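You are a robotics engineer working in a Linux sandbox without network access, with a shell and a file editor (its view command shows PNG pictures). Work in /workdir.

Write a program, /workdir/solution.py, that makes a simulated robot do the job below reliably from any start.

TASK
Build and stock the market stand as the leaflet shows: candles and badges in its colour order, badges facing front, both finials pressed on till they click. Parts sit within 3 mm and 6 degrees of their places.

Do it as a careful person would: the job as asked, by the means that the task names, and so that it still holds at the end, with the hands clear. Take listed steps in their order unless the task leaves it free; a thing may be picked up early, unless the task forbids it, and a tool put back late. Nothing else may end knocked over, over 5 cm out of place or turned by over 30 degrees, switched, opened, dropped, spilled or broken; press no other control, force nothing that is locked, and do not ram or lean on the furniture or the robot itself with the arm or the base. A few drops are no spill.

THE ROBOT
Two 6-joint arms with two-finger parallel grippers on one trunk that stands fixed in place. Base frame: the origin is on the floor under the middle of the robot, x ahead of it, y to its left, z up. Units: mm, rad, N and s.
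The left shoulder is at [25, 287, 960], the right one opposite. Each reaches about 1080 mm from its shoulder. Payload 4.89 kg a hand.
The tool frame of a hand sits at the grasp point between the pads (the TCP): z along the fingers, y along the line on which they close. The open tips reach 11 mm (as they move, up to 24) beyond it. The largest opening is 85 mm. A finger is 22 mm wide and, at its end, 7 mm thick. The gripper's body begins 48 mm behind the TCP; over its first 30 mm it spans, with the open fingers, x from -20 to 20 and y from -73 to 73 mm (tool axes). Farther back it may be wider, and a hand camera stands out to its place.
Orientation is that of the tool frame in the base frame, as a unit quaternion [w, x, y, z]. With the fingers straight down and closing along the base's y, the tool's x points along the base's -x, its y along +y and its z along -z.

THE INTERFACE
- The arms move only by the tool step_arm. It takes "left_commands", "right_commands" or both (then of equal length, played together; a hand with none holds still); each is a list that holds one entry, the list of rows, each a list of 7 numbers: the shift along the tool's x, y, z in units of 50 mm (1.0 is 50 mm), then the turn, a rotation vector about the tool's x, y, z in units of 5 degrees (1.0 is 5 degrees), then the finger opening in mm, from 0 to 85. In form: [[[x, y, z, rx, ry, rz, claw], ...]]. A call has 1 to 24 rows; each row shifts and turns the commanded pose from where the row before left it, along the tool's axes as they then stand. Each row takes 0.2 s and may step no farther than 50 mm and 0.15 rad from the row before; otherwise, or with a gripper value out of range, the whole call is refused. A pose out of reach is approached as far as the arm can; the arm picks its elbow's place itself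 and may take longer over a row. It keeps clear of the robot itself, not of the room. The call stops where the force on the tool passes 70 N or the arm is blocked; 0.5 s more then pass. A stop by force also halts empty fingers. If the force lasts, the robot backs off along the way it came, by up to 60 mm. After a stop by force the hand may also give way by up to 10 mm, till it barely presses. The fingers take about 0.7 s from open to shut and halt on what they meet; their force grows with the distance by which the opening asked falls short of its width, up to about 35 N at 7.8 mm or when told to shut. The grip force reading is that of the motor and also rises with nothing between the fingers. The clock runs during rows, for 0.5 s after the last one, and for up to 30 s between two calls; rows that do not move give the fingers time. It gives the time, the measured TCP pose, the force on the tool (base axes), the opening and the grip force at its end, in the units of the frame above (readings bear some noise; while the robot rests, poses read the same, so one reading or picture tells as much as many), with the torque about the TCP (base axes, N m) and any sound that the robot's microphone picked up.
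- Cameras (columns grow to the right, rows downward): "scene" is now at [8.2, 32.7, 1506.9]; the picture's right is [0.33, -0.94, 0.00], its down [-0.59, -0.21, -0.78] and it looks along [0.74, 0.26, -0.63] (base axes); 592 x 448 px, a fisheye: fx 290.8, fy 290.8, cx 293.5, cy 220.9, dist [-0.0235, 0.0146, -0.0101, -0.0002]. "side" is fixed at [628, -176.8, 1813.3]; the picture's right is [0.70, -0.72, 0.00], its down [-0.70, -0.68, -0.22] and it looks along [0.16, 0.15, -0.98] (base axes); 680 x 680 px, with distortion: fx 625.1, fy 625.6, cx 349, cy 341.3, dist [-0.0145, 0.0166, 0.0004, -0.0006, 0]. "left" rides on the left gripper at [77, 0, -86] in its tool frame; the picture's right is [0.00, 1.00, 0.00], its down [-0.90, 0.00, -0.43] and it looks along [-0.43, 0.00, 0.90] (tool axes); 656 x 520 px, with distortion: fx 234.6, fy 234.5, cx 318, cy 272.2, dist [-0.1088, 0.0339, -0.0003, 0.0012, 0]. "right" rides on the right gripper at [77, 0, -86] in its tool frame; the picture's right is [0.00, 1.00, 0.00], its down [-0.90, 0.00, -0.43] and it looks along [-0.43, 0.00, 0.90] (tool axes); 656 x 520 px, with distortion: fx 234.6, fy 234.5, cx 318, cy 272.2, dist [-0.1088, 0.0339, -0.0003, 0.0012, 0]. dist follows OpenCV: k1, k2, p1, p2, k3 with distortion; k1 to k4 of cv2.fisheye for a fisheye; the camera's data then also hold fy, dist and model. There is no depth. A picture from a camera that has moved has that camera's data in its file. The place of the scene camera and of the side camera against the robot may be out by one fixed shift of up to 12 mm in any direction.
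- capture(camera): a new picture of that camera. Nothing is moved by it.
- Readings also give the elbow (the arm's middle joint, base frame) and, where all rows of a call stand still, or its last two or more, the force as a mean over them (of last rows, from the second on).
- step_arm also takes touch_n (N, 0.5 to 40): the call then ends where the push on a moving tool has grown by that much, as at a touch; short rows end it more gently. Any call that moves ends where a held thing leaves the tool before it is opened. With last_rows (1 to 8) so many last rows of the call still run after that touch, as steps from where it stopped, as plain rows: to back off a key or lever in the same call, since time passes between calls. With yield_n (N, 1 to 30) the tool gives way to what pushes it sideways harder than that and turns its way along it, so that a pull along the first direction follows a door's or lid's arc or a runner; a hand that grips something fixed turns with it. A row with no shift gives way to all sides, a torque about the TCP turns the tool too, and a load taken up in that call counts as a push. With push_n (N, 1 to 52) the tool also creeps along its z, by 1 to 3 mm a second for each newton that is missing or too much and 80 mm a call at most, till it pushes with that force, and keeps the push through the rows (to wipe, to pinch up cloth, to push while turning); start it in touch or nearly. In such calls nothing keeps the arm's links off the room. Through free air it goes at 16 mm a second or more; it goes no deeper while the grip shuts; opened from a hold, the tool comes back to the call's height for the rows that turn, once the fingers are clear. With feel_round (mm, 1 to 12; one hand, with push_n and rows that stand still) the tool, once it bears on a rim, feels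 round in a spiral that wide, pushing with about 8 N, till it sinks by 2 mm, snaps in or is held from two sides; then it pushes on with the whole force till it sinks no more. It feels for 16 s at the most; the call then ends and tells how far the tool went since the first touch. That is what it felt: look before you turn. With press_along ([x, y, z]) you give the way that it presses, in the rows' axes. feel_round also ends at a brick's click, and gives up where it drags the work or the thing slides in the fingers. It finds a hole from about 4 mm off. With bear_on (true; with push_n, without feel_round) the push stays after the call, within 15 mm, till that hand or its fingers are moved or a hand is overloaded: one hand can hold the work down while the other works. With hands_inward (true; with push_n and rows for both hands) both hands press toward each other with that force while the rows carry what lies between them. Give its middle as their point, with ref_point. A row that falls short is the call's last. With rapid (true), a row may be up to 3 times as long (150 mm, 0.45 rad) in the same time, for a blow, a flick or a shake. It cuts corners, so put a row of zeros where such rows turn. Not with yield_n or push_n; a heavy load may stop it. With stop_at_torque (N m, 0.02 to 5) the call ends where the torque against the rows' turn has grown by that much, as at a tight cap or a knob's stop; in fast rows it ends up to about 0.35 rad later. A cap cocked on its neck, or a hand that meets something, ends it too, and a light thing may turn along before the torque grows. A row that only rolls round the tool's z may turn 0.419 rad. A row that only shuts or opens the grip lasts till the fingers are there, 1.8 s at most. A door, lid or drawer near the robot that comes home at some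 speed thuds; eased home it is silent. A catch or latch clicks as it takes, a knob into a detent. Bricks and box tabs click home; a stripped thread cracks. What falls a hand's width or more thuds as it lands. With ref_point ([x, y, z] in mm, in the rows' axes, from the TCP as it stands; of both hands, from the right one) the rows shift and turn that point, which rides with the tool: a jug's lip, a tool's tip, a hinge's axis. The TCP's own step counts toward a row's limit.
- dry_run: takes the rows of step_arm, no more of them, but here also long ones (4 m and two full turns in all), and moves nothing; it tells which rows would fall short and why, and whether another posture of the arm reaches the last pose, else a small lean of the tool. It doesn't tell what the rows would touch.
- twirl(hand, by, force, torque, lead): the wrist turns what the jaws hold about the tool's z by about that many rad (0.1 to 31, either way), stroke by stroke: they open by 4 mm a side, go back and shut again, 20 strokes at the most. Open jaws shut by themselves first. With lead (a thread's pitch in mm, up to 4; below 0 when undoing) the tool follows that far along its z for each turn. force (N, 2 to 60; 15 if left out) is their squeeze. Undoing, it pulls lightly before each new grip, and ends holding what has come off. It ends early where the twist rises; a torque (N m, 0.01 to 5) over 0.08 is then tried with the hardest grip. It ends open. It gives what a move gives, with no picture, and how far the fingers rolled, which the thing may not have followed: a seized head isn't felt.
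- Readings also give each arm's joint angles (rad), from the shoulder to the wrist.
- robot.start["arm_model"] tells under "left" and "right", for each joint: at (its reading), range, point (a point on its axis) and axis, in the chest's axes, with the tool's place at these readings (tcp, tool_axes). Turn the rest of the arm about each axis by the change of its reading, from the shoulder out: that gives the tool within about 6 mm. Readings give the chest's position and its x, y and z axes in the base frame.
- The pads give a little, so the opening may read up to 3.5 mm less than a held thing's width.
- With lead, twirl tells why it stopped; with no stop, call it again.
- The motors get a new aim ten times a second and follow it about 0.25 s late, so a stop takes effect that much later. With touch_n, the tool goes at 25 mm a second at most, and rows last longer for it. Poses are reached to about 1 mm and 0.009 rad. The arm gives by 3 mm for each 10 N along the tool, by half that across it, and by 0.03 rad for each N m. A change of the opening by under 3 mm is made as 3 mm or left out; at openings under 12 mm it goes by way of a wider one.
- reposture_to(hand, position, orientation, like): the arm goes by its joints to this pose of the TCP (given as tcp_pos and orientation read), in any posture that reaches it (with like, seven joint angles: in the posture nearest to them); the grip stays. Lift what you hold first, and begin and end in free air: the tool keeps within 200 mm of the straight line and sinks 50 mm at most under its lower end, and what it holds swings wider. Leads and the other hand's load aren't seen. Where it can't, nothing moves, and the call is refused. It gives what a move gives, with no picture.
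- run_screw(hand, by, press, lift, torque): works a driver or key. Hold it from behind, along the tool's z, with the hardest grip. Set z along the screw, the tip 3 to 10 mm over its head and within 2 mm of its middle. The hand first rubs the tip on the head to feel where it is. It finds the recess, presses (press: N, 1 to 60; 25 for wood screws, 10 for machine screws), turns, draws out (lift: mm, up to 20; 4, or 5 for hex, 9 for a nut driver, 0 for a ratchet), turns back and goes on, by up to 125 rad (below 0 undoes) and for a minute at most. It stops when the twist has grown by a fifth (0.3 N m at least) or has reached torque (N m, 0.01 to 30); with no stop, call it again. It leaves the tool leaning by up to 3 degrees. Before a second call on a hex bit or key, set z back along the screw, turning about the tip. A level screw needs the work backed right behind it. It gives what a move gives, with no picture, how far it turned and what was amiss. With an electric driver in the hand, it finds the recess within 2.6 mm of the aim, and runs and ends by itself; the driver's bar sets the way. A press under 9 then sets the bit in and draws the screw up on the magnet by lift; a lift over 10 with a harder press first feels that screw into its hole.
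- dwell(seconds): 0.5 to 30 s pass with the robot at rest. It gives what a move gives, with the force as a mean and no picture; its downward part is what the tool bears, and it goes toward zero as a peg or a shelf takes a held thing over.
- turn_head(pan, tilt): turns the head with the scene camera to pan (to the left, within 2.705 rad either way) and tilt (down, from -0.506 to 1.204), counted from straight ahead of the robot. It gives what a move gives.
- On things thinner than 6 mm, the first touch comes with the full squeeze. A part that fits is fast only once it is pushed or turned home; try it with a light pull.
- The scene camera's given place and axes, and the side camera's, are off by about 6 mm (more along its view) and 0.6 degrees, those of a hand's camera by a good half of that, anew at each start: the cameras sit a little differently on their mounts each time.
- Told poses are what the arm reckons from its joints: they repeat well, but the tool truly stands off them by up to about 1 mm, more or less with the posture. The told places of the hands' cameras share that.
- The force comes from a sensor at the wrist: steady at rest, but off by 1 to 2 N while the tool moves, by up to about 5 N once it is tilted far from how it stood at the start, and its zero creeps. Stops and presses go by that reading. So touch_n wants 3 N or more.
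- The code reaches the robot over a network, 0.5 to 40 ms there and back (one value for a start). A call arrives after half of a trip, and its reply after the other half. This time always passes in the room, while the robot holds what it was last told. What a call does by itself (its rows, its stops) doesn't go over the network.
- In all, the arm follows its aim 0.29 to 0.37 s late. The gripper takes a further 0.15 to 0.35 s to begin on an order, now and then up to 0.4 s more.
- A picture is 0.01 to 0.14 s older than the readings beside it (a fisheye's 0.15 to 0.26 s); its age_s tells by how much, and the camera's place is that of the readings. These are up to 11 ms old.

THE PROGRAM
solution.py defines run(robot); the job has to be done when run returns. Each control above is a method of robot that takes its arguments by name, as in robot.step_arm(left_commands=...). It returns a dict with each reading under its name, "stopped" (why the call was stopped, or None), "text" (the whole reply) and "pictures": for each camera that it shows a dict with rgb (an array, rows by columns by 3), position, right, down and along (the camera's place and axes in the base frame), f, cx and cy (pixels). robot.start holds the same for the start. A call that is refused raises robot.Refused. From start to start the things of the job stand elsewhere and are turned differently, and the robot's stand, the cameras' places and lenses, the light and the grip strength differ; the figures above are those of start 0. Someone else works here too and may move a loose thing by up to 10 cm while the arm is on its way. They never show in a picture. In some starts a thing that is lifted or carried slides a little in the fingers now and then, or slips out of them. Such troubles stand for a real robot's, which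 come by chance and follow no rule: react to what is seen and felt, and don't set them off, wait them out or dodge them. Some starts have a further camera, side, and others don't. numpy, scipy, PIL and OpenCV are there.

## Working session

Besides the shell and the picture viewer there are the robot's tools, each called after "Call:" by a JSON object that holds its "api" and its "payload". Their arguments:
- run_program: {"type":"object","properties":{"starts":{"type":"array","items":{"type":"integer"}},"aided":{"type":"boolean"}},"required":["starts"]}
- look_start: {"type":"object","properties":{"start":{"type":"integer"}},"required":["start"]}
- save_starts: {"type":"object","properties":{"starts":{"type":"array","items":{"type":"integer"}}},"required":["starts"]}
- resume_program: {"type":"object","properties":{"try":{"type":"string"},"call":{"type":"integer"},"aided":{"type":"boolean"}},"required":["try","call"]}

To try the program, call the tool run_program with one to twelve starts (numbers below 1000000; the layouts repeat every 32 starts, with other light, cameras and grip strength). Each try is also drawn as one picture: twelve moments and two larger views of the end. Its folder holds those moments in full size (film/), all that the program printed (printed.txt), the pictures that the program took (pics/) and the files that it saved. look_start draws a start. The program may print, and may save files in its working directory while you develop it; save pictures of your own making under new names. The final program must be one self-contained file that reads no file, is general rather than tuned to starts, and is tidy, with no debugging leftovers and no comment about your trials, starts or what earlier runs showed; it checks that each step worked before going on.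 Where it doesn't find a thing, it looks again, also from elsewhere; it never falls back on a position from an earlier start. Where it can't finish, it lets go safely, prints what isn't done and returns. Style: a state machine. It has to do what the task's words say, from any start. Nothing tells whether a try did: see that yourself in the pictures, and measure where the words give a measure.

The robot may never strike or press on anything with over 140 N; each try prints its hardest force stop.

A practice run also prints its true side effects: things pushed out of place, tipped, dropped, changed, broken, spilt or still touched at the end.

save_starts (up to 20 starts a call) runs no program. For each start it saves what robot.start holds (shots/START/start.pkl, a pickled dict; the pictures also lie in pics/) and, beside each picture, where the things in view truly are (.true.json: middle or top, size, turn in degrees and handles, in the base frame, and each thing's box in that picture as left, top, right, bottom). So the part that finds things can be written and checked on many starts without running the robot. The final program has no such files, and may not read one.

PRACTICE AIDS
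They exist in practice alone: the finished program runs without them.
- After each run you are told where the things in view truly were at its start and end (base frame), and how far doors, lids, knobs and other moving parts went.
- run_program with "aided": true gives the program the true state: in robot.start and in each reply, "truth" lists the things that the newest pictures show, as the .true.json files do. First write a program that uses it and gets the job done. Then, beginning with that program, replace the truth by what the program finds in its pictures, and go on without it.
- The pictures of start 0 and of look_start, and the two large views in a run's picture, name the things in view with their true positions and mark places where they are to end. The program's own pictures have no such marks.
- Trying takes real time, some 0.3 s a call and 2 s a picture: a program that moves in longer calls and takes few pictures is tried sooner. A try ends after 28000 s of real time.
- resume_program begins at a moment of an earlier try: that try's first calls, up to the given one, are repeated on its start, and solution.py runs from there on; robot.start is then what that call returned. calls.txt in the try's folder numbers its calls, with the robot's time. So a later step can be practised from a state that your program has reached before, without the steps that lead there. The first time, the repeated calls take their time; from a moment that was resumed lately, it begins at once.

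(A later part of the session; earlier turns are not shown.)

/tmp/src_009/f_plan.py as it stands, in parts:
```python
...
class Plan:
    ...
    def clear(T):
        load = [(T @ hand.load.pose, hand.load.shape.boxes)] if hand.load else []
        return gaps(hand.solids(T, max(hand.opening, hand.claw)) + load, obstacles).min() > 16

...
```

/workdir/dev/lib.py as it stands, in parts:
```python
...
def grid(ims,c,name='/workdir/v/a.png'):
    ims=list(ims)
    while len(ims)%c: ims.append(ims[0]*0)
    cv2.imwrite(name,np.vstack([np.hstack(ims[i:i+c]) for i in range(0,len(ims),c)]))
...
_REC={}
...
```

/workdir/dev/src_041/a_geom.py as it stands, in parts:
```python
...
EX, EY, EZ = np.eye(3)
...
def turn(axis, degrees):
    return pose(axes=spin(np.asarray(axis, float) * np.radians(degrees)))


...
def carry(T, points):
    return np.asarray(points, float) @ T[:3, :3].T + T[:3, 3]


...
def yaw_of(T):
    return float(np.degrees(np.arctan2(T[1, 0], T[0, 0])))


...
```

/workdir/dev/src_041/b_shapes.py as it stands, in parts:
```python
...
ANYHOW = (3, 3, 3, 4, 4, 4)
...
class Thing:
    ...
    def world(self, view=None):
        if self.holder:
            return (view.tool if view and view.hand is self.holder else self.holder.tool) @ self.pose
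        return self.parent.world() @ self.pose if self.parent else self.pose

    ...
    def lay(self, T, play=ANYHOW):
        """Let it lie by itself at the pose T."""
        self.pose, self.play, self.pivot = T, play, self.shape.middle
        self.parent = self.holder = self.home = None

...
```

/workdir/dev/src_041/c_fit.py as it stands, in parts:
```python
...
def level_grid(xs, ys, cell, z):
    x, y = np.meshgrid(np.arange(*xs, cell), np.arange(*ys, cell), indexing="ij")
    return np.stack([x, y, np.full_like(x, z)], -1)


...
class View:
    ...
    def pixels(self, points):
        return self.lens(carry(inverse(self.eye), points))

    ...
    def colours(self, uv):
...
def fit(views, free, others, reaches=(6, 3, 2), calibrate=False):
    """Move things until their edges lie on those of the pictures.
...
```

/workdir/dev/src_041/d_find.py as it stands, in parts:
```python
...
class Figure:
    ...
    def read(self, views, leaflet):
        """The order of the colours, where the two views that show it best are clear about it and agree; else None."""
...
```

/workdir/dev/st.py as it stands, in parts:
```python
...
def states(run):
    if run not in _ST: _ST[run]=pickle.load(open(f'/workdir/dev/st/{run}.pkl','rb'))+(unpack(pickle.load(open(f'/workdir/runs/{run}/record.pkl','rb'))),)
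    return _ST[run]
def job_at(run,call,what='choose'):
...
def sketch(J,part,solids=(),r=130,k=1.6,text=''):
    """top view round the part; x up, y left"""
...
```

```bash
cd /workdir; cat src/d_find.py; cat /tmp/t10.py; cat dev/st.py
```

```text
# ---------------------------------------------------------------------------
# Finding things on the table
# ---------------------------------------------------------------------------

WORK_AREA = ((520.0, 1280.0), (-640.0, 700.0))
CELL = 4.0
FULL_TURN, HALF_TURN = np.arange(-180, 180, 3.0), np.arange(-90, 90, 2.0)
TELLING = {"cream": "white", "amber": "vivid amber", "orange": "vivid amber"}       # shades that no wood has

LOOK_ALIKES = {                 # moves after which a part looks nearly the same
    "finial": [turn(EY, 180)] + [turn(EZ, yaw) @ turn(EY, lean) for lean in (45, 90, 135) for yaw in range(0, 360, 45)],
    "post": [turn(EY, lean) @ shift(z=z) for lean in (0, 180) for z in range(-42, 43, 12)],
}


class ColourMap:
    """What some views say about the colours on level planes over the table: 1 yes, -1 no, 0 not seen."""

    def __init__(self, views, known=(), area=WORK_AREA):
        self.views, self.area = views, area
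        self.solids = {view: [thing.solid(view) for thing in known] for view in views}
        self.levels, self.layers = {}, {}

    def level(self, z):
        if z not in self.levels:
            points = level_grid(*self.area, CELL, z)
            flat, self.levels[z] = points.reshape(-1, 3), []
            for view in self.views:
                seen = view.shows(flat)
                seen[seen] = ~hidden(view.eye[:3, 3], flat[seen], self.solids[view], 2.0, 6.0)
                self.levels[z].append((seen.reshape(points.shape[:2]), view.colours(view.pixels(points))))
        return self.levels[z]

    def layer(self, z, colour):
        z = TABLE_Z + 6.0 * round((z - TABLE_Z) / 6.0)
        if (z, colour) not in self.layers:
            votes = sum(seen * (2.0 * is_colour(rgb, colour) - 1) for seen, rgb in self.level(z))
            count = sum(seen.astype(float) for seen, _ in self.level(z))
            self.layers[z, colour] = np.pad((votes / np.maximum(count, 1)).astype(np.float32), 60)
        return self.layers[z, colour]

    def places(self, marks, stance, yaws, count):
        """The best level places for a thing with these marks that stands like stance: score and pose."""
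        points = carry(stance, [point for point, _, _ in marks])
        layers = [self.layer(point[2], colour) for point, (_, colour, _) in zip(points, marks)]
        weights = np.array([weight for _, _, weight in marks], np.float32)
        rows, columns = np.array(layers[0].shape) - 120
        scores = np.zeros((len(yaws), rows, columns), np.float32)
        for score, yaw in zip(scores, yaws):
            cells = np.round(carry(turn(EZ, yaw), points)[:, :2] / CELL).astype(int) + 60
            for (i, j), layer, weight in zip(cells, layers, weights / np.abs(weights).sum()):
                score += weight * layer[i:i + rows, j:j + columns]
        found = []
        for _ in range(count):
            k, i, j = np.unravel_index(scores.argmax(), scores.shape)
            place = shift(self.area[0][0] + i * CELL, self.area[1][0] + j * CELL) @ turn(EZ, yaws[k]) @ stance
            found.append((float(scores[k, i, j]), place))
            alike = np.abs((np.asarray(yaws) - yaws[k] + 180) % 360 - 180) < 20
            scores[alike, max(i - 4, 0):i + 5, max(j - 4, 0):j + 5] = -9
        return found

    def table_area(self):
        """The ranges of x and y over which the grey of the table top shows."""
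        grey = cv2.medianBlur(np.uint8(self.layer(TABLE_Z, "grey")[60:-60, 60:-60] > 0), 7)
        _, labels, sizes, _ = cv2.connectedComponentsWithStats(grey)
        points = level_grid(*self.area, CELL, TABLE_Z)[labels == 1 + sizes[1:, cv2.CC_STAT_AREA].argmax()]
        return [tuple(np.percentile(points[:, i], (0.2, 99.8))) for i in (0, 1)]

    def room_around(self, thing):
        """A function that tells how far points lie inside the free table top, were the thing not there."""
        points = level_grid(*self.area, CELL, TABLE_Z)
        own = (np.abs(carry(inverse(thing.world()), points)[..., :2]) < thing.shape.boxes[0, 3:5] + 6).all(-1)
        free = np.uint8(own | (self.layer(TABLE_Z, "grey")[60:-60, 60:-60] > 0))
        free = cv2.medianBlur(cv2.morphologyEx(free, cv2.MORPH_CLOSE, np.ones((3, 3), np.uint8)), 3)
        room = CELL * (distance_transform_edt(free) - distance_transform_edt(1 - free))

        def room_at(spots):
            cells = np.round((spots[..., :2] - points[0, 0, :2]) / CELL).astype(int)
            return room[tuple(np.moveaxis(np.clip(cells, 0, np.array(room.shape) - 1), -1, 0))]
        return room_at


def best_order(table, colours):
    """The likeliest order of the colours, its score and its lead over the next, from a table [place, colour]."""
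    scores = {order: table[range(len(order)), order].sum() for order in itertools.permutations(range(len(colours)))}
    first, second = sorted(scores, key=scores.get, reverse=True)[:2]
    return [colours[i] for i in first], scores[first], scores[first] - scores[second]


class Figure:
    """A picture on the leaflet with a row of parts: their spots, bare paper, and the landmarks of each colour."""

    INKS = {"red": (0.6, 0.16, 0.19), "orange": (0.66, 0.36, 0.22), "yellow": (0.78, 0.62, 0.22),
            "green": (0.25, 0.42, 0.26), "blue": (0.2, 0.28, 0.47), "purple": (0.37, 0.23, 0.46)}

    def __init__(self, colours, spots, paper, **landmarks):
        self.colours, self.spots, self.paper, self.landmarks = colours, spots, paper, landmarks

    def glance(self, view, leaflet):
        """How well a view shows the landmarks, and the colours of the row that lies among them."""
        def sample(points, shifts):
            world = carry(leaflet.world() @ SHEET, shifts.reshape(-1, 1, 3) + np.pad(points, ((0, 0), (0, 1))))
            return view.colours(view.pixels(world)) * view.shows(world)[..., None]

        shifts = level_grid((-24, 25), (-12, 13), 1.0, 0.0).reshape(-1, 3)
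        paper = sample(self.paper, shifts)
        white = np.percentile(paper, 85, axis=(0, 1)) + 1
        fits = [likeness(sample(points, shifts) / white, name).mean(1) for name, points in self.landmarks.items()]
        fits = np.prod(fits, 0) * (np.minimum((paper / white).min(2), 1) ** 3).mean(1)
        row = sample(self.spots, shifts[fits.argmax()] + level_grid((-3, 4), (-3, 4), 1.5, 0.0)) / white
        return fits.max() * row.any(2).all(), row.mean(0)

    def read(self, views, leaflet):
        """The order of the colours, where the two views that show it best are clear about it and agree; else None."""
        def pattern(rgb):
            return unit(np.ravel(rgb - np.mean(rgb, 0))).reshape(-1, 3)

        inks, orders = pattern([self.INKS[name] for name in self.colours]), []
        for shown, row in sorted((self.glance(view, leaflet) for view in views), key=lambda glance: -glance[0])[:2]:
            order, score, lead = best_order(pattern(row) @ inks.T, self.colours)
            log("figure", round(float(shown), 2), round(score, 2), round(lead, 2), order)  #dev
            orders.append(order if shown > 0.02 and score > 0.85 and lead > 0.04 else None)
        return orders[0] if orders[0] == orders[1] else None


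BADGE_FIGURE = Figure(          # the finished stand
    ("orange", "green", "blue", "purple"), [(-102 + 11.9 * i, 60.5 - 1.15 * i) for i in ROW],
    paper=[(-139, 72), (-65, 68), (-102, 86), (-149, 52), (-56, 48), (-120, 87), (-84, 84)],
    red=[(-129, 84), (-74.5, 78)],
    teal=[(x, 49.5 - 0.11 * (x + 100)) for x in (-138, -120, -106, -91, -66)],
    pink=[(x, 34 - 0.1 * (x + 100)) for x in (-135, -120, -106, -91, -77)])
CANDLE_FIGURE = Figure(         # the stand from above
    ("red", "yellow", "green", "purple"), [(104.5 + 26.9 * i, 30.3) for i in ROW],
    paper=[(22, 30), (22, 60), (186, 30), (186, 60), (110, 86), (160, 86)],
    red=[(x + dx, 60.3) for x in (54.5, 154.5) for dx in (-2, 2)],
    teal=[(x, y) for x in (60, 105, 150) for y in (51, 69)],
    pink=[(104.5 + 26.9 * i, 30.3) for i in range(-2, 3)])


def around(point, reach):
    return (point[0] - reach, point[0] + reach), (point[1] - reach, point[1] + reach)


def track(views, root, things):
    """Bring a thing and what it carries up to date; the share of their edges that the views bear out."""
    group = [thing for thing in things if root in thing.lineage()]
    fit(views, {thing: thing.play for thing in group}, things, (5, 3, 2))
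    if agreement(views, group, things) < 0.75:
        refit(views, root, [root.pose], 3 * np.array(root.play), things, (16, 10, 6, 3, 2))
    return agreement(views, group, things)


def track_load(views, part, things, resting=False):
    """Bring the pose of a part in the fingers up to date. Unless it is resting, it may have slid and swung far.

    The hand's own camera sees it edge-on, so a slide shows clearly only on a wide part, or in a second view.
    """
    spread = part.play
    if len(views) > 1:
        spread = np.where(part.play > 1, 4, 1) * part.play
    fit(views, {part: spread}, things, (5, 3, 2))
    telling = len(views) > 1 or np.ptp(part.shape.corners[:, 0]) > 100
    if telling and not resting and agreement(views[-1:], [part], things) < 0.8:
        down = unit(-views[0].tool[2, :3] * (1, 0, 1))
        starts = [pose(PAD_MIDDLE + slid * down) @ turn(EY, swung) @ pose(-PAD_MIDDLE) @ part.home
                  for slid in (0, 7, 14, 22, -6) for swung in (0, -7, 7, -15, 15, -26, 26)]
        refit(views, part, starts, 2 * part.play, things, (8, 4, 2))


def has_tipped(views, part, things):
    """Whether the views show that a round part leans in its seat; its pose is then brought up to date."""
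    starts = [part.home @ turn(axis, 11) for axis in compass(10)]
    return (agreement(views, [part], things) < 0.6 and refit(views, part, starts, ANYHOW, things, (8, 5, 3, 2))
            and lean_of(part.world()) > 4)


def seek_on_rack(views, part, things):
    """Where the edges do not bear out the place of a shelf or the sign, try the next likeliest ones."""
    if agreement(views, [part], things) < 0.9:
        colours = ColourMap(views, [thing for thing in things if thing is not part])
        stances = shift(z=RACK_Z), shift(z=RACK_Z - 8)
        places = [T for stance in stances for _, T in colours.places(part.shape.marks, stance, HALF_TURN, 5)]
        refit(views, part, places, ON_RACK, things, (12, 8, 4, 2))
        refit(views, part, [part.pose @ shift(x) for x in (-30, -15, 15, 30)], ON_RACK, things, (12, 8, 4, 2))


def seek_moved(views, root, things):
    """Fit the base or the tray, with what it carries, from the likeliest places near where it was."""
    group = [thing for thing in things if root in thing.lineage()]
    marks = [(carry(inverse(root.pose) @ thing.world(), point), colour, weight)
             for thing in group for point, colour, weight in thing.shape.marks]
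    others = [thing for thing in things if thing not in group]
    colours = ColourMap(views, others, around(root.pose[:2, 3], 330))
    found = colours.places(marks, shift(z=TABLE_Z), yaw_of(root.pose) + np.arange(-60, 61, 2.0), 5)
    refit(views, root, [T for _, T in found], ON_TABLE, things, (12, 8, 4, 2))


class Stain:
    """Where a view has a part's colour over the table: above 0 yes, below 0 no, 0 where that cannot be told."""

    SPAN, GRAIN = 1.8, 0.009        # of the undistorted picture, in tangents

    def __init__(self, view, part, things, table):
        self.back = inverse(view.eye)
        rays = 1500 * level_grid((-self.SPAN, self.SPAN), (-self.SPAN, self.SPAN), self.GRAIN, 1.0)
        far, eye = carry(view.eye, rays.reshape(-1, 3)), view.eye[:3, 3]
        shade = TELLING.get(part.colour, part.colour)
        own = is_colour(view.colours(view.lens(rays)), shade).ravel()
        alike = [thing.solid(view) for thing in things if thing is not part
                 and (TELLING.get(thing.colour, thing.colour) == shade or thing.kind == "leaflet")]
        top = (shift(z=TABLE_Z), np.array([[*np.mean(table, 1), 0, *np.ptp(table, axis=1) / 2, 1]]))
        votes = np.where(own & hidden(eye, far, [top], 0, 0), 1.0, -0.5) * view.shows(far)
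        votes[own] *= ~hidden(eye, far[own], alike, 2, 0)
        self.votes = np.float32(votes.reshape(rays.shape[:2]))
        self.blur(2.0)

    def blur(self, width):
        self.soft = cv2.GaussianBlur(self.votes, (0, 0), width)

    def at(self, points):
        """The votes at points, and where these are in the picture."""
        local = carry(self.back, points)
        cells = (local[..., :2] / np.maximum(local[..., 2:], 1) + self.SPAN) / self.GRAIN + 0.5
        cells = np.clip(cells, 0, len(self.soft) - 1)
        return self.soft[cells[..., 0].astype(int), cells[..., 1].astype(int)], cells

    def cover(self, bodies):
        """For each body of points, how much more of the picture it covers with the colour than without."""
        votes, cells = self.at(bodies)
        cells = cells - cells.mean(1, keepdims=True)
        return votes.mean(1) * np.abs(np.linalg.det(cells.transpose(0, 2, 1) @ cells)) ** 0.3


def poses_by_colour(views, part, things, table, area):
    """Resting poses in which a part accounts for most of its colour in the views, the best first.

    They are found by a random search uphill.
    """
    stains, chance = [Stain(view, part, things, table) for view in views], np.random.default_rng(len(views))
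    body = part.shape.body[:64] - part.shape.middle
    agility = 8 / np.sqrt((body ** 2).mean(0).sum() - (body ** 2).mean(0) + 200)      # rad about each of its axes
    grid = level_grid(*area, 7.0, TABLE_Z + 300).reshape(-1, 3)
    grounds = np.full(len(grid), TABLE_Z + 20)
    for thing in things:
        if thing is not part and thing.kind != "leaflet":
            corners = carry(thing.world(), thing.shape.corners)
            over = ((grid > corners.min(0) - 30) & (grid < corners.max(0) + 30))[:, :2].all(1)
            grounds[over] = np.maximum(grounds[over], min(corners[:, 2].max(), TABLE_Z + 110))
    nearest = cKDTree(grid[:, :2])

    def settled(middles, turns):
        """The middles, moved so that the part neither floats nor sinks into the table, and their scores."""
        points = middles[:, None] + body @ turns.transpose(0, 2, 1)
        lowest, (off, i) = points[..., 2].min(1), nearest.query(middles[:, :2])
        drop = (np.clip(lowest, TABLE_Z, grounds[i] + 4) - lowest)[:, None] * EZ
        return middles + drop, sum(stain.cover(points + drop[:, None]) for stain in stains) - 1e6 * (off > 7)

    reach, heights = np.abs(body).max(), TABLE_Z + np.arange(4, 160, 10)
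    spots = np.vstack([(grid * (1, 1, 0) + z * EZ)[z < grounds + min(reach, 50)] for z in heights])
    votes = np.array([stain.at(spots)[0] for stain in stains])
    spots = spots[np.argsort(-(np.sqrt(votes + 0.51) * (votes != 0)).sum(0))[:int(30 + 12 * reach)]]
    turns = Rotation.random(6000, chance).as_matrix()
    middles, scores = settled(chance.choice(spots, 6000), turns)
    for size in np.geomspace(1.0, 0.06, 24):
        best = np.argsort(-scores)[:int(60 + 200 * size)]
        for stain in stains:
            stain.blur(0.4 + 1.3 * size)
        steps = chance.normal(0, size, (10, len(best), 6)) * np.linspace(0, 1, 10)[:, None, None]
        swings = Rotation.from_rotvec((steps[..., 3:] * agility).reshape(-1, 3)).as_matrix()
        turns = (turns[best] @ swings.reshape(10, -1, 3, 3)).reshape(-1, 3, 3)
        middles, scores = settled((middles[best] + 12 * steps[..., :3]).reshape(-1, 3), turns)
        kept = scores.reshape(10, -1).argmax(0) * len(best) + np.arange(len(best))
        middles, turns, scores = middles[kept], turns[kept], scores[kept]
    return [pose(middles[i], turns[i]) @ pose(-part.shape.middle) for i in np.argsort(-scores)]


def turned_over(part, T, turns):
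    """A part's poses after each of the turns about its middle."""
    return [T @ pose(part.shape.middle) @ each @ pose(-part.shape.middle) for each in turns]


def levelled(part, T):
    """A part's pose, set square on the ground where it very nearly is so; a round part gets a level y."""
    if part.shape.rounds:
        T = T @ turn(EZ, np.degrees(np.arctan2(-T[2, 1], -T[2, 0])))
    up = T[2, :3]
    swing = np.cross(np.eye(3)[np.abs(up).argmax()] * np.sign(up[np.abs(up).argmax()]), up)
    if np.linalg.norm(swing) * np.ptp(part.shape.corners, axis=0).max() > (4 if part.kind == "finial" else 3):
        return T
    return turned_over(part, T, [pose(axes=spin(swing))])[0]


def likely_poses(views, part, things, table, area):
    """Where a lost part may be: where its colour is, straight under where it was, or shifted on the level."""
    middle, places = pose(part.shape.middle), []
    for T in poses_by_colour(views, part, things, table, area):
        if all(distance(T @ middle, other @ middle) > 6 or abs(T[:3, 2] @ other[:3, 2]) < 0.97 for other in places):
            places.append(T)
    flips = [np.eye(4)] + [turn(axis, 180) for axis in np.eye(3)[:1 if part.shape.rounds else 3]]
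    starts = [start for T in places[:3] for start in turned_over(part, T, flips)]
    starts += [at_height(part.world(), z) for z in (TABLE_Z + 3, RACK_Z)]
    if part.shape.marks:
        colours = ColourMap(views, [thing for thing in things if thing is not part], area)
        yaws = [0] if part.shape.rounds else HALF_TURN
        starts += [T for z in (TABLE_Z, RACK_Z) for _, T in colours.places(part.shape.marks, shift(z=z), yaws, 2)]
    return starts


def faces_rightly(views, badge):
    """Whether the views from behind a badge show its colour in its middle, and those from the front its button."""
    ring, score = carry(badge.world() @ shift(0, -2, 28.5) @ turn(EX, 90), 10.5 * np.array(compass(12))), 0.0
    for view in views:
        coloured = is_colour(view.colours(view.pixels(ring)), badge.colour)
        score += unit(view.eye[:3, 3] - ring[0]) @ badge.world()[:3, 1] * (view.shows(ring) @ (coloured - 0.5))
    return score > 0


def is_plausible(views, part, things):
    """Whether the views bear out a loose part's pose; a tall one does not stand on its tip."""
    if part.kind in ("candle", "post") and lean_of(part.pose) > 150:
        return False
    if part.colour == "cream":          # paper and glare are cream too, so edges have to tell
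        return presence(views, part, things) > 0.5 and agreement(views, [part], things) > 0.7
    return (presence(views, part, things, shade=TELLING.get(part.colour)) > 0.5
            and agreement(views, [part], things) > 0.38 and (part.kind != "badge" or faces_rightly(views, part)))


def best_fit(views, part, starts, last, things):
    """The best pose that a loose part's fit reaches from the starts; None where the views bear out none."""
    found = []
    for start in starts:
        part.lay(start)
        for view in views:
            view.wobble = np.zeros(6)
        fit(views, {part: (4, 4, 4, 20, 20, 1) if part.kind == "finial" else ANYHOW}, things, (8, 5, 3, 2))
        # Of two poses that look alike, the likelier has turned over less and has its foot nearer to the old place.
        doubt = lean_of(inverse(last) @ part.pose) / 30 + np.hypot(*(part.pose - last)[:2, 3]) / 25
        log("  seek", part.middle(), part.pose[:3, 2], part.pose[:3, 1], edge_count(views, [part], things), round(merit(views, [part], things)), round(presence(views, part, things), 2), round(doubt, 1), quiet=True)  #dev
        if is_plausible(views, part, things):
            found.append((merit(views, [part], things) - doubt, part.pose))
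    return max(found, key=lambda one: one[0])[1] if found else None


def seek_part(views, part, last, things, table, area):
    """Find a part, last known at the pose last, however it lies in an area of the table; False where it is not seen."""
    T = best_fit(views, part, likely_poses(views, part, things, table, area), last, things)
    if T is not None and part.kind in LOOK_ALIKES:
        T = best_fit(views, part, turned_over(part, T, [np.eye(4)] + LOOK_ALIKES[part.kind]), last, things)
    part.lay(last if T is None else T, LOOSE)
    return T is not None


exec(open('/workdir/dev/st.py').read())
ims=[]
for f in sorted(glob.glob('/workdir/dev/st/*.pkl')):
    run=os.path.basename(f)[:-4]
    if not os.path.exists(f'/workdir/runs/{run}/record.pkl'): continue
    out=pickle.load(open(f,'rb'))[0]; n=0
    for a,c in zip(out,out[1:]):
        t=c['things'][c['part']]
        if a['what']=='seek' and c['what']=='choose' and t[0]=='badge' and t[3] is None and t[2][2,1]<-.6 and n<1 and len(ims)<18:
            n+=1
            try: J,b=job_at(run,a['call'],'seek')
            except Exception as e: print(run,e); continue
            b.lay(t[2]); fit(J.seen,{b:ANYHOW},J.things,(4,3,2))
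            def q(v): e=v.eye[:3,3]-b.middle(); return -(unit(e)@b.world()[:3,1])**3/np.linalg.norm(e)
            for v in sorted(J.seen,key=q)[-2:]:
                g=level_grid((-4,60.1),(-22,22.1),.2,0.)[::-1]; P_=np.stack([g[...,1],g[...,2]-1,g[...,0]],-1)
                im=np.clip(v.colours(v.pixels(carry(b.world(),P_))),0,255).astype(np.uint8)[:,:,::-1].copy()
                e=carry(inverse(b.world()),v.eye[:3,3])-(0,0,28); par=-4*e/-e[1]
                cv2.circle(im,(int((22+par[0])*5),int((32-par[2])*5)),60,(0,0,255)); cv2.circle(im,(int((22+par[0])*5),int((32-par[2])*5)),2,(0,0,255)); cv2.rectangle(im,(20,20),(200,300),(0,0,0))
                cv2.putText(im,f'{run} {np.linalg.norm(e):.0f}',(2,12),0,.4,(0,0,255)); ims.append(im)
            _REC.clear()
grid(ims,6)
exec(open('/workdir/dev/lib.py').read()); OFFLINE=0; log=lambda *a,**k:None
_ST={}
def states(run):
    if run not in _ST: _ST[run]=pickle.load(open(f'/workdir/dev/st/{run}.pkl','rb'))+(unpack(pickle.load(open(f'/workdir/runs/{run}/record.pkl','rb'))),)
    return _ST[run]
def job_at(run,call,what='choose'):
    out,room,st=states(run); c=next(x for x in out if x['what']==what and x['call']>=call)
    r=R0(st); r.Refused=KeyError; J=Job(r); hands={h.name:h for h in J.hands}
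    for n,(m,g,t) in c['hands'].items(): h=hands[n]; h.mount,h.gain,h.tool=m,g,t
    J.things=T=[Thing(k,col,P_) for k,col,P_,*_ in c['things']]; J.tray_places={}
    for t,(_,_,_,p,h,pv,pl,hm,tp) in zip(T,c['things']):
        t.parent=None if p is None else T[p]; t.holder=hands.get(h); t.pivot,t.play,t.home=pv,pl,hm
        if tp is not None: J.tray_places[t]=tp
    J.base,J.tray,J.leaflet=T[:3]; J.parts=T[3:]; J.area=c['area']; J.call=c['call']
    J.room_at=lambda s: room[tuple(np.moveaxis(np.clip(np.round((np.asarray(s)[...,:2]-(WORK_AREA[0][0],WORK_AREA[1][0]))/CELL).astype(int),0,np.array(room.shape)-1),-1,0))]
    J.steps=[]
    for s in leaflet_steps(J.base,'blue orange purple green'.split(),'yellow purple green red'.split()):
        for name,place,p in c['steps']:
            if name==str(s) and np.allclose(place,s.place): s.part=None if p is None else T[p]; J.steps.append(s)
    J.seen=[]
    for call,n,op,w in c['views']:
        v=View(hands[n],unpack(record(run)[call])['pictures'][n],op); v.wobble=w; J.seen.append(v)
    return J,T[c['part']]
COL={'wood':(170,210,230),'cream':(220,240,240),'brown':(30,60,110),'amber':(30,130,210),'teal':(160,160,0),'pink':(220,170,240),'red':(0,0,220),'orange':(0,120,255),'yellow':(0,220,240),'green':(0,170,0),'blue':(220,60,0),'purple':(200,40,140)}
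def sketch(J,part,solids=(),r=130,k=1.6,text=''):
    """top view round the part; x up, y left"""
    n=int(2*r*k); im=np.full((n,n,3),170,np.uint8); m=part.middle()
    px=lambda p:np.int32(np.round(np.c_[(m[1]-p[:,1]+r)*k,(m[0]-p[:,0]+r)*k]))
    bx=[(carry(t.world(),b[:3]+CORNERS*b[3:]),COL[t.colour]) for t in J.things for b in t.shape.boxes]
    for c,col in sorted(bx,key=lambda o:o[0][:,2].max()):
        h=cv2.convexHull(px(c)); cv2.fillConvexPoly(im,h,col); cv2.polylines(im,[h],True,(60,60,60))
    for T,bs,col in solids:
        for b in bs: cv2.polylines(im,[cv2.convexHull(px(carry(T,b[:3]+CORNERS*b[3:])))],True,col)
    cv2.putText(im,text,(3,14),0,.45,(0,0,0),1); im[0]=im[:,0]=0; return im
```

```bash
cd /workdir; sed -n 1,150p src/c_fit.py; grep -n "^def \|^class \|    def " src/c_fit.py src/e_arm.py
```

```text
# ---------------------------------------------------------------------------
# Pictures, and fitting shapes to their edges
# ---------------------------------------------------------------------------

EDGE_NOISE = 0.8                # pixels; generous, as neighbouring samples err together
MOUNT_SPREAD = (4.0, 0.45)      # mm and degrees by which a camera may sit off its told place
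POSE_SPREAD = (0.5, 0.1)        # the same for the pose that a picture was taken from

TABLE_COLOUR = np.array([163.0, 168.0, 161.0])      # what the table top is balanced to
BURNT = 245                                         # a channel that reads more may be brighter than it reads

# Colour: hue range in degrees, saturation range, brightness range.
COLOURS = {
    "wood": ((20, 70), (0.09, 0.62), (90, 999)),
    "cream": ((-180, 180), (0.0, 0.45), (110, 999)),
    "white": ((-180, 180), (0.0, 0.135), (196, 999)),
    "grey": ((-180, 180), (0.0, 0.11), (50, 215)),
    "dark": ((-180, 180), (0.0, 1.0), (0, 150)),
    "reddish": ((-45, 12), (0.22, 1.0), (60, 999)),
    "greenish": ((90, 200), (0.14, 1.0), (30, 999)),
    "brown": ((5, 34), (0.25, 0.9), (18, 190)),
    "amber": ((16, 40), (0.45, 1.0), (70, 999)),
    "vivid amber": ((14, 40), (0.37, 1.0), (120, 999)),
    "teal": ((162, 198), (0.33, 1.0), (35, 999)),
    "pink": ((-72, -10), (0.06, 0.7), (70, 999)),
    "red": ((-14, 11), (0.45, 1.0), (45, 999)),
    "orange": ((14, 40), (0.55, 1.0), (60, 999)),
    "yellow": ((40, 64), (0.5, 1.0), (70, 999)),
    "green": ((95, 156), (0.3, 1.0), (25, 999)),
    "blue": ((204, 240), (0.4, 1.0), (30, 999)),
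    "purple": ((250, 296), (0.3, 1.0), (30, 999)),
}
LEAST_CHROMA = {"vivid amber": 91}      # saturation times brightness; wood has less, both lit and shaded


def hsv_of(rgb):
    hsv = cv2.cvtColor(np.asarray(rgb, np.float32).reshape(-1, 1, 3), cv2.COLOR_RGB2HSV)
    return [channel.reshape(rgb.shape[:-1]) for channel in hsv[:, 0].T]


def is_colour(rgb, name):
    hue, sat, val = hsv_of(rgb)
    (h0, h1), (s0, s1), (v0, v1) = COLOURS[name]
    return (((hue - h0) % 360 <= h1 - h0) & (sat >= s0) & (sat <= s1) & (val >= v0) & (val <= v1)
            & (sat * val >= LEAST_CHROMA.get(name, 0)))


def likeness(rgb, name):
    """From 0 to 1: how near colours are to the named one's hue, and how strong."""
    hue, sat, _ = hsv_of(rgb)
    off = (hue - np.mean(COLOURS[name][0]) + 180) % 360 - 180
    return np.exp(-(off / 24) ** 2) * np.clip((sat - 0.05) / 0.3, 0, 1)


def colour_cast(colours):
    """A camera's colour cast, from colours in a wide view of the table: its top has the commonest of the pale tints."""
    tints = np.sqrt(3) * unit((colours + 1) / TABLE_COLOUR)
    crowds = cKDTree(tints).query_ball_point(tints, 0.02, return_length=True)
    return tints[np.argmax(crowds * np.exp(-(np.ptp(tints, axis=1) / 0.17) ** 2))]


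def balanced(rgb, gain):
    """A picture times a gain. A burnt-out channel stays the brightest; burnt-out white passes for pale wood too."""
    burnt, rgb = np.clip((rgb - BURNT) / 8, 0, 1), rgb * gain
    rgb += burnt * (rgb.max(2, keepdims=True) - rgb)
    rgb[..., 2] -= burnt[..., 0] * burnt[..., 1] * np.maximum(rgb[..., 2] - 0.89 * rgb[..., 1], 0)
    return rgb


def level_grid(xs, ys, cell, z):
    x, y = np.meshgrid(np.arange(*xs, cell), np.arange(*ys, cell), indexing="ij")
    return np.stack([x, y, np.full_like(x, z)], -1)


def camera_pose(picture):
    u, _, vt = np.linalg.svd(np.array([picture["right"], picture["down"], picture["along"]], float).T)
    return pose(picture["position"], u @ vt)


class View:
    """A hand camera's picture with the pose that it was taken from."""

    def __init__(self, hand, picture, opening):
        self.hand, self.opening = hand, opening
        self.rgb = np.asarray(picture["rgb"], np.float32)
        self.told_tool = camera_pose(picture) @ inverse(hand.told_mount)
        self.focal = np.array([picture["f"], picture.get("fy", picture["f"])], float)
        self.centre = np.array([picture["cx"], picture["cy"]], float)
        self.dist = np.r_[picture.get("dist", []), np.zeros(5)][:5]
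        self.wobble = np.zeros(6)
        self.balance()

    def balance(self):
        """Even out exposure and colour cast by the grey of the table top."""
        hand, points = self.hand, level_grid((620, 1060), (-520, 560), 10.0, TABLE_Z).reshape(-1, 3)
        seen = self.colours(self.pixels(points[self.shows(points)]))
        seen = seen[seen.max(1) < BURNT]
        if hand.cast is None:
            hand.cast = colour_cast(seen)
        even = seen / hand.cast
        grey = seen[(even.min(1) > 0.78 * even.max(1)) & (even[:, 1] > even[:, 0] - 8)]
        if len(grey) > 300:
            hand.gain = (TABLE_COLOUR / np.median(grey, 0)).astype(np.float32)
        self.rgb = balanced(self.rgb, hand.gain)

    @property
    def eye(self):
        return nudged(self.told_tool @ self.hand.mount, self.wobble)

    @property
    def tool(self):
        return self.eye @ inverse(self.hand.mount)

    def lens(self, local):
        """Pixels of points given in the camera's axes."""
        k1, k2, p1, p2, k3 = self.dist
        depth = np.maximum(local[..., 2], 1.0)
        x, y = local[..., 0] / depth, local[..., 1] / depth
        r2 = np.minimum(x * x + y * y, 3.5)
        radial = 1 + r2 * (k1 + r2 * (k2 + r2 * k3))
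        bent = np.stack([x * radial + 2 * p1 * x * y + p2 * (r2 + 2 * x * x),
                         y * radial + p1 * (r2 + 2 * y * y) + 2 * p2 * x * y], -1)
        return np.clip(bent, -9, 9) * self.focal + self.centre

    def pixels(self, points):
        return self.lens(carry(inverse(self.eye), points))

    def inside(self, uv, margin=6):
        height, width = self.rgb.shape[:2]
        return ((uv[..., 0] > margin) & (uv[..., 0] < width - 1 - margin)
                & (uv[..., 1] > margin) & (uv[..., 1] < height - 1 - margin))

    def shows(self, points):
        """Which points are in the picture and not behind the gripper."""
        gripper = np.vstack([finger_boxes(self.opening), PALM])
        shown = self.inside(self.pixels(points))
        shown[shown] = ~hidden(self.eye[:3, 3], points[shown], [(self.tool, gripper)], 1.0, 2.0)
        return shown

    def moved_to(self, tool):
        """A stand-in for the view that the camera would have with the tool there."""
        view = copy.copy(self)
        view.told_tool, view.wobble = tool, np.zeros(6)
        return view

    def coverage(self, thing):
        """How much of a thing is in sight, and how large."""
        points = carry(thing.world(), thing.shape.rows[::3, :3])
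        return (self.shows(points) / np.linalg.norm(points - self.eye[:3, 3], axis=1) ** 0.5).sum()

src/c_fit.py:36:def hsv_of(rgb):
src/c_fit.py:41:def is_colour(rgb, name):
src/c_fit.py:48:def likeness(rgb, name):
src/c_fit.py:55:def colour_cast(colours):
src/c_fit.py:62:def balanced(rgb, gain):
src/c_fit.py:70:def level_grid(xs, ys, cell, z):
src/c_fit.py:75:def camera_pose(picture):
src/c_fit.py:80:class View:
src/c_fit.py:83:    def __init__(self, hand, picture, opening):
src/c_fit.py:93:    def balance(self):
src/c_fit.py:107:    def eye(self):
src/c_fit.py:111:    def tool(self):
src/c_fit.py:114:    def lens(self, local):
src/c_fit.py:125:    def pixels(self, points):
src/c_fit.py:128:    def inside(self, uv, margin=6):
src/c_fit.py:133:    def shows(self, points):
src/c_fit.py:140:    def moved_to(self, tool):
src/c_fit.py:146:    def coverage(self, thing):
src/c_fit.py:151:    def colours(self, uv):
src/c_fit.py:160:def hidden(eye, points, solids, grow, slack):
src/c_fit.py:176:def screens(view, thing, others):
src/c_fit.py:183:def visible_edges(view, thing, others):
src/c_fit.py:210:class Match:
src/c_fit.py:213:    def __init__(self, view, thing, others, reach):
src/c_fit.py:243:    def errors(self):
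src/c_fit.py:251:def matches_of(views, things, others, reach):
src/c_fit.py:256:def outline_errors(views, things, others):
src/c_fit.py:261:def agreement(views, things, others):
src/c_fit.py:266:def merit(views, things, others):
src/c_fit.py:270:def presence(views, thing, others, unseen=0.0, shade=None):
src/c_fit.py:283:def is_missing(views, thing, others):
src/c_fit.py:287:def fit(views, free, others, reaches=(6, 3, 2), calibrate=False):
src/c_fit.py:334:def refit(views, lead, starts, spread, others, reaches):
src/c_fit.py:339:    def state():
src/c_fit.py:342:    def restore(poses, wobbles, home):
src/e_arm.py:15:class Trouble(Exception):
src/e_arm.py:19:def tool_pose(position, yaw=0.0, tilt=0.0, cant=0.0):
src/e_arm.py:24:def tool_angles(T):
src/e_arm.py:32:def way_out(T, slant):
src/e_arm.py:38:class Hand:
src/e_arm.py:41:    def __init__(self, robot, name):
src/e_arm.py:55:    def note(self, reply):
src/e_arm.py:63:    def posture(self, T):
src/e_arm.py:76:    def strain(self, T):
src/e_arm.py:86:    def within_reach(self, T):
src/e_arm.py:95:    def solids(self, T, opening):
src/e_arm.py:99:    def line(self, A, B, step=45.0):
src/e_arm.py:110:    def follow(self, poses, **options):
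src/e_arm.py:126:    def send(self, rows, **options):
src/e_arm.py:133:    def go(self, T, step=45.0, **options):
src/e_arm.py:136:    def glide(self, offset, step=45.0, **options):
src/e_arm.py:141:    def rise(self, height, step=45.0, **options):
src/e_arm.py:144:    def press(self, force):
src/e_arm.py:148:    def ease(self):
src/e_arm.py:154:    def bears(self):
src/e_arm.py:158:    def grip(self, opening):
src/e_arm.py:162:    def take(self, thing, held):
src/e_arm.py:169:    def let_go(self):
src/e_arm.py:173:    def look(self):
src/e_arm.py:176:    def trust(self, view):
```

```bash
cd /workdir; sed -n 15,125p src/e_arm.py; sed -n 256,286p src/c_fit.py; cat > /tmp/u1.py <<'E'
exec(open('/workdir/dev/st.py').read())
ims=[]
for run in ('040_start302','040_start305','040_start310'):
    out=states(run)[0]; n=0
    for a,c in zip(out,out[1:]):
        t=c['things'][c['part']]
        if a['what']=='seek' and c['what']=='choose' and t[0]=='sign' and t[3] is None:
            print(run,a['call'],c['call'],t[2][:3,3].round(1),t[2][2,:3].round(3),round(yaw_of(t[2])))
            if n: continue
            n+=1
            J,b=job_at(run,a['call'],'seek')
            b.lay(t[2]); fit(J.seen,{b:ANYHOW},J.things,(4,3,2))
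            W=b.world() if b.world()[2,1]<0 else b.world()@turn(EZ,180)
            for v in J.seen[-3:]:
                g=level_grid((-4,40.1),(-118,118.1),.3,0.)[::-1]; P_=np.stack([g[...,1],g[...,2]-8,g[...,0]],-1)
                im=np.clip(v.colours(v.pixels(carry(W,P_))),0,255).astype(np.uint8)[:,:,::-1].copy()
                ims.append(im)
            _REC.clear()
grid(ims,2)
E
python /tmp/u1.py
```

```text
class Trouble(Exception):
    """A step did not work out."""


def tool_pose(position, yaw=0.0, tilt=0.0, cant=0.0):
    """Tilt swings the fingers away from the camera's side; cant swings them along the closing line."""
    return pose(position) @ turn(EZ, yaw) @ turn((cant, -tilt, 0), 1) @ DOWN


def tool_angles(T):
    upright = T @ DOWN
    swing = unit(np.cross(EZ, upright[:3, 2])) * lean_of(upright)
    yaw = yaw_of(turn(swing, -1) @ upright)
    cant, pitch, _ = carry(turn(EZ, -yaw), swing)
    return np.array([yaw, -pitch, cant])


def way_out(T, slant):
    """The way along which the open fingers leave a part at the tool pose T: so many degrees off the steepest."""
    up = EZ - T[2, 1] * T[:3, 1]
    return carry(turn(T[:3, 1], slant), unit(up) if np.linalg.norm(up) > 0.7 else -T[:3, 2])


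class Hand:
    """One arm with its gripper and camera."""

    def __init__(self, robot, name):
        self.robot, self.name = robot, name
        self.sign = 1.0 if name == "left" else -1.0
        start, model = robot.start, robot.start["arm_model"][name]
        points = np.array(model["point"], float)
        self.shoulder = points[0] + start["chest position"]
        self.offset = float((points[5] - points[0]) @ np.array(model["axis"][1]))
        u, _, vt = np.linalg.svd(np.array(model["tool_axes"], float).T)
        self.told_mount = inverse(pose(start[name + "_tcp_pos"], u @ vt)) @ camera_pose(start["pictures"][name])
        self.mount, self.cast, self.gain = self.told_mount.copy(), None, np.ones(3, np.float32)
        self.claw, self.load, self.skew, self.sounds = 85.0, None, np.eye(4), ""
        self.note(start)
        self.free_force = self.force        # the last reading with nothing touched

    def note(self, reply):
        w, x, y, z = reply[self.name + "_orientation"]
        self.tool = pose(reply[self.name + "_tcp_pos"], Rotation.from_quat([x, y, z, w]).as_matrix()) @ self.skew
        self.force, self.torque = [np.array(reply[self.name + key], float) for key in ("_force", "_torque")]
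        self.opening = float(reply[self.name + "_opening"])
        self.stopped = reply.get("stopped")
        self.sounds += reply.get("heard") or ""

    def posture(self, T):
        """Stretch of the arm, roll of the last joint, and the places of the wrist's joints, for tool poses."""
        x, z = T[..., :3, 0], T[..., :3, 2]
        wrist = T[..., :3, 3] - TOOL_LENGTH * z
        dx, dy = wrist[..., 0] - self.shoulder[0], wrist[..., 1] - self.shoulder[1]
        heading = np.arctan2(dy, dx) - np.arcsin(np.clip(self.offset / np.hypot(dx, dy), -1, 1))
        across = np.stack([-np.sin(heading), np.cos(heading), 0 * heading], -1)
        link = unit(np.cross(z, across))
        knuckle = wrist - WRIST_LINK * link
        forearm_end = knuckle - self.offset * across
        roll = np.degrees(np.arctan2((np.cross(link, x) * z).sum(-1), -(link * x).sum(-1)))
        return np.linalg.norm(forearm_end - self.shoulder, axis=-1), roll, (knuckle, forearm_end)

    def strain(self, T):
        """How awkward tool poses are for the arm; endless where it cannot reach them."""
        stretch, roll, (knuckle, forearm_end) = self.posture(T)
        lean = np.degrees(np.arccos(np.clip(-T[..., 2, 2], -1, 1)))
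        sideways = np.abs((unit(knuckle - forearm_end) * T[..., :3, 2]).sum(-1))
        cost = (np.maximum(stretch - 750, 0) / 45) ** 2 + (np.maximum(np.abs(roll) - 135, 0) / 25) ** 2
        cost = cost + (roll / 250) ** 2 + (np.maximum(lean - 48, 0) / 12) ** 2
        fits = (stretch <= MAX_STRETCH) & (np.abs(roll) <= MAX_ROLL) & (lean <= MAX_LEAN) & (sideways < 0.88)
        return np.where(fits, cost, np.inf)

    def within_reach(self, T):
        """The pose, drawn level toward the shoulder as far as is needed to reach it."""
        for _ in range(8):
            excess = self.posture(T)[0] - MAX_STRETCH
            if excess <= 0:
                break
            T = pose(unit((self.shoulder - T[:3, 3]) * (1, 1, 0)) * (excess + 1.0)) @ T
        return T

    def solids(self, T, opening):
        wrist = [(pose(point), WRIST_BOX) for point in self.posture(T)[2]]
        return [(T, np.vstack([finger_boxes(opening), HAND_BODY]))] + wrist

    def line(self, A, B, step=45.0):
        """Poses from A to B, turning the way round that the last joint allows."""
        first, last = tool_angles(A), tool_angles(B)
        wanted = self.posture(B)[1] - self.posture(A)[1]
        change = last - first
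        change[0] -= 360 * np.round((change[0] - wanted) / 360)
        count = int(max(1, np.ceil(distance(A, B) / step), np.ceil(np.abs(change).sum() / 8.0)))
        poses = [tool_pose(A[:3, 3] + s * (B[:3, 3] - A[:3, 3]), *(first + s * change))
                 for s in np.arange(1, count + 1) / count]
        return [self.within_reach(T) for T in poses[:-1]] + [B]

    def follow(self, poses, **options):
        """Go through the poses; False where the move was stopped."""
        rows, last = [], self.tool
        for T in poses:
            twist = twist_between(last, T)
            count = int(max(1, np.ceil(np.linalg.norm(twist[:3]) / 49), np.ceil(np.linalg.norm(twist[3:]) / 0.145)))
            for i in range(count):
                along = spin(twist[3:] * i / count).T @ twist[:3]
                rows.append([*along / count / 50, *np.degrees(twist[3:]) / count / 5])
            last = T
        for chunk in np.array_split(np.array(rows), -(-len(rows) // 24)):
            self.send(chunk, **options)
            if self.stopped:
                return False
        return True

def outline_errors(views, things, others):
    """Pixels from each of the things' outline samples in sight to an edge of the pictures."""
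    return np.abs([error for m in matches_of(views, things, others, 2) for error in m.errors()[0][~m.crease]])


def agreement(views, things, others):
    errors = outline_errors(views, things, others)
    return (errors < 1.2).sum() / max(len(errors), 10)


def merit(views, things, others):
    return np.maximum(1 - (outline_errors(views, things, others) / 1.3) ** 2, -0.5).sum()


def presence(views, thing, others, unseen=0.0, shade=None):
    """The share of a thing's body that has its colour, or this shade, where the views show it other than edge-on."""
    coloured = in_sight = 0.0
    for view in views:
        points = carry(thing.world(view), thing.shape.body)
        uv = view.pixels(points)
        if np.linalg.eigvalsh(np.cov(uv.T))[0] > 1.5:
            seen = view.shows(points) & ~hidden(view.eye[:3, 3], points, screens(view, thing, others), 0.0, 1.0)
            in_sight += seen.mean()
            coloured += (seen & is_colour(view.colours(uv), shade or thing.colour)).mean()
    return coloured / in_sight if in_sight > 0.1 else unseen


def is_missing(views, thing, others):
    return presence(views, thing, others, unseen=1.0) < 0.3


040_start302 818 818 [787.1 263.1 764.2] [ 0. -1. -0.] -28
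040_start302 842 842 [783.9 262.  764. ] [-0. -1. -0.] -32
040_start302 953 953 [759.9 269.9 760.7] [ 0.1 -1.   0. ] -29
040_start302 979 979 [754.6 266.  759.9] [ 0.1 -1.   0. ] -30
040_start305 645 645 [790.9 280.9 764.2] [ 0. -1.  0.] -25
040_start305 739 739 [774.7 297.6 764. ] [ 0. -1. -0.] -25
040_start305 797 797 [772.7 290.5 763.8] [ 0. -1. -0.] -24
040_start310 1010 1010 [773.1 146.1 740. ] [-0. -0.  1.] 5
040_start310 1039 1039 [773.  146.2 740. ] [-0. -0.  1.] 5
040_start310 1153 1153 [751.8 152.8 740. ] [-0. -0.  1.] 10
040_start310 1182 1182 [751.7 153.3 740. ] [-0. -0.  1.] 11
040_start310 1206 1206 [751.6 154.7 740. ] [ 0. -0.  1.] 11
```

View /workdir/v/a.png

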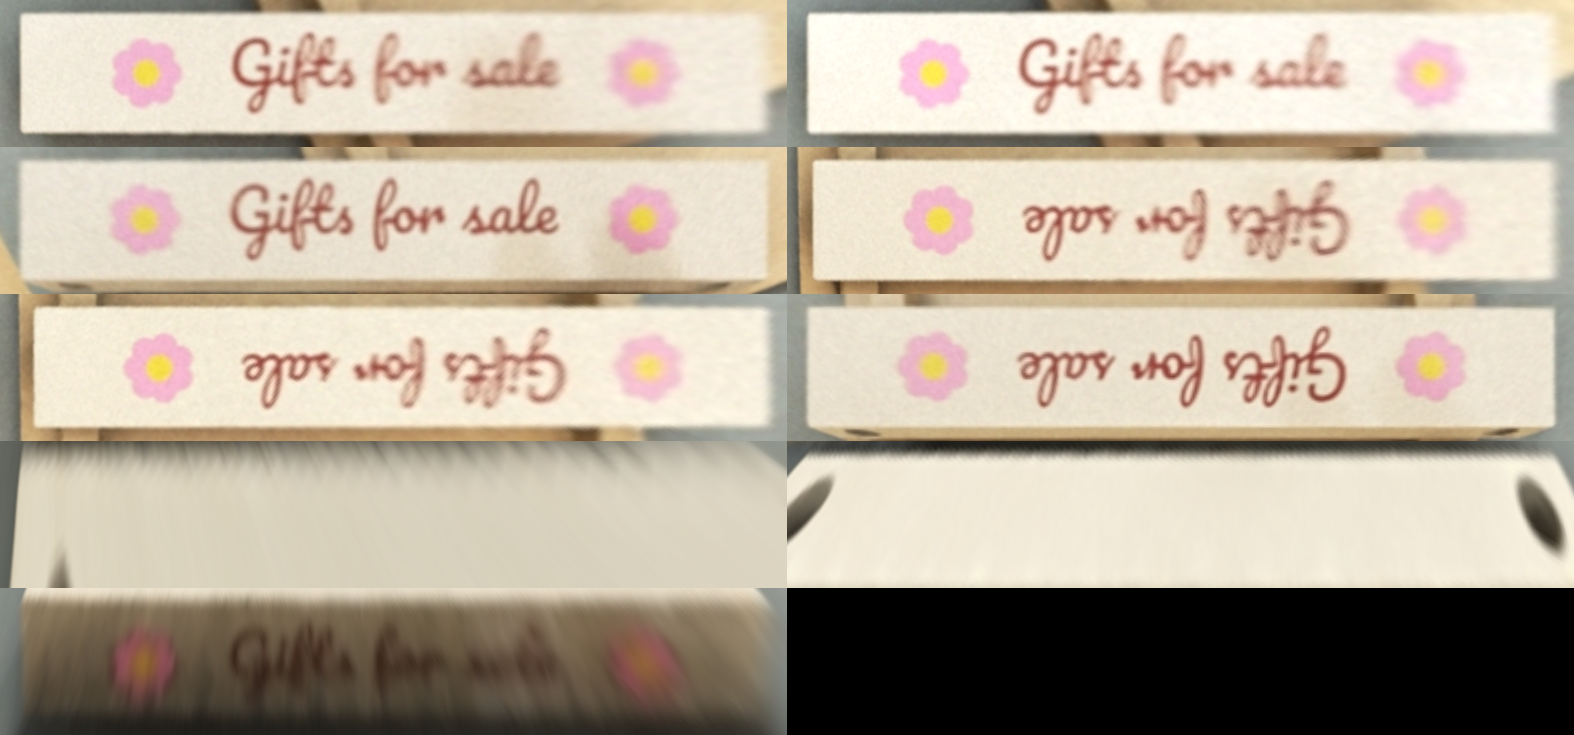

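```bash
cd /workdir; cat > /tmp/u2.py <<'E'
exec(open('/workdir/dev/st.py').read())
ims=[]
for run,call in (('040_start310',1010),('040_start310',1206),('040_start302',818),('040_start305',645)):
    J,b=job_at(run,call,'choose'); ims.append(sketch(J,b,r=260,k=1.0,text=f'{run} {call}'))
J,b=job_at('040_start310',1010,'seek')
for v in J.seen[:2]: ims.append(cv2.resize(np.clip(v.rgb,0,255).astype(np.uint8)[:,60:580,::-1],(520,520)))
grid(ims,3)
E
python /tmp/u2.py; grep -n "nudge\|TROUBLE" runs/040_start310/printed.txt runs/040_start310/log.txt 2>/dev/null | tail -14 | cut -c1-220
```

```text
runs/040_start310/log.txt:1055:[1110 2174s p269] nudge left [-112.   12.    0.] [-112.   12.    0.] [-15.7   6.5   0. ] False [-0.4 -0.7 -0.3] [-1.6  0.   0. ]
runs/040_start310/log.txt:1056:[1113 2178s p269] TROUBLE nudge no grip reaches both the part and its place
runs/040_start310/log.txt:1062:. [1124 2195s p273] state nudge
runs/040_start310/log.txt:1063:[1128 2209s p273] nudge left [-67.  12.  -0.] [-67.  12.  -0.] [ 6.5 15.7  0. ] False [0.1 0.4 0.3] [-1.7  0.6  0.6]
runs/040_start310/log.txt:1064:[1131 2213s p273] TROUBLE nudge no grip reaches both the part and its place
runs/040_start310/log.txt:1107:. [1153 2266s p282] state nudge
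runs/040_start310/log.txt:1108:[1157 2292s p282] nudge left [-90.  12.  -0.] [-90.  12.  -0.] [-12.  12.   0.] False [-0.1  0.1 -0.5] [-1.5  0.   0.9]
runs/040_start310/log.txt:1109:[1160 2296s p282] TROUBLE nudge no grip reaches both the part and its place
runs/040_start310/log.txt:1152:. [1182 2350s p291] state nudge
runs/040_start310/log.txt:1153:[1186 2374s p291] nudge left [-67.  12.  -0.] [-67.  12.  -0.] [-6.5 15.7  0. ] False [-0.  -0.4  0.2] [-1.3  0.7  0.9]
runs/040_start310/log.txt:1154:[1189 2377s p291] TROUBLE nudge no grip reaches both the part and its place
runs/040_start310/log.txt:1197:. [1206 2411s p298] state nudge
runs/040_start310/log.txt:1198:[1211 2435s p298] nudge left [-90.  -0.   0.] [-90.  -0.   0.] [12. 12.  0.] False [-0.2  0.3  0. ] [-0.2 -0.2  0.6]
runs/040_start310/log.txt:1199:[1214 2439s p298] TROUBLE nudge no grip reaches both the part and its place
```

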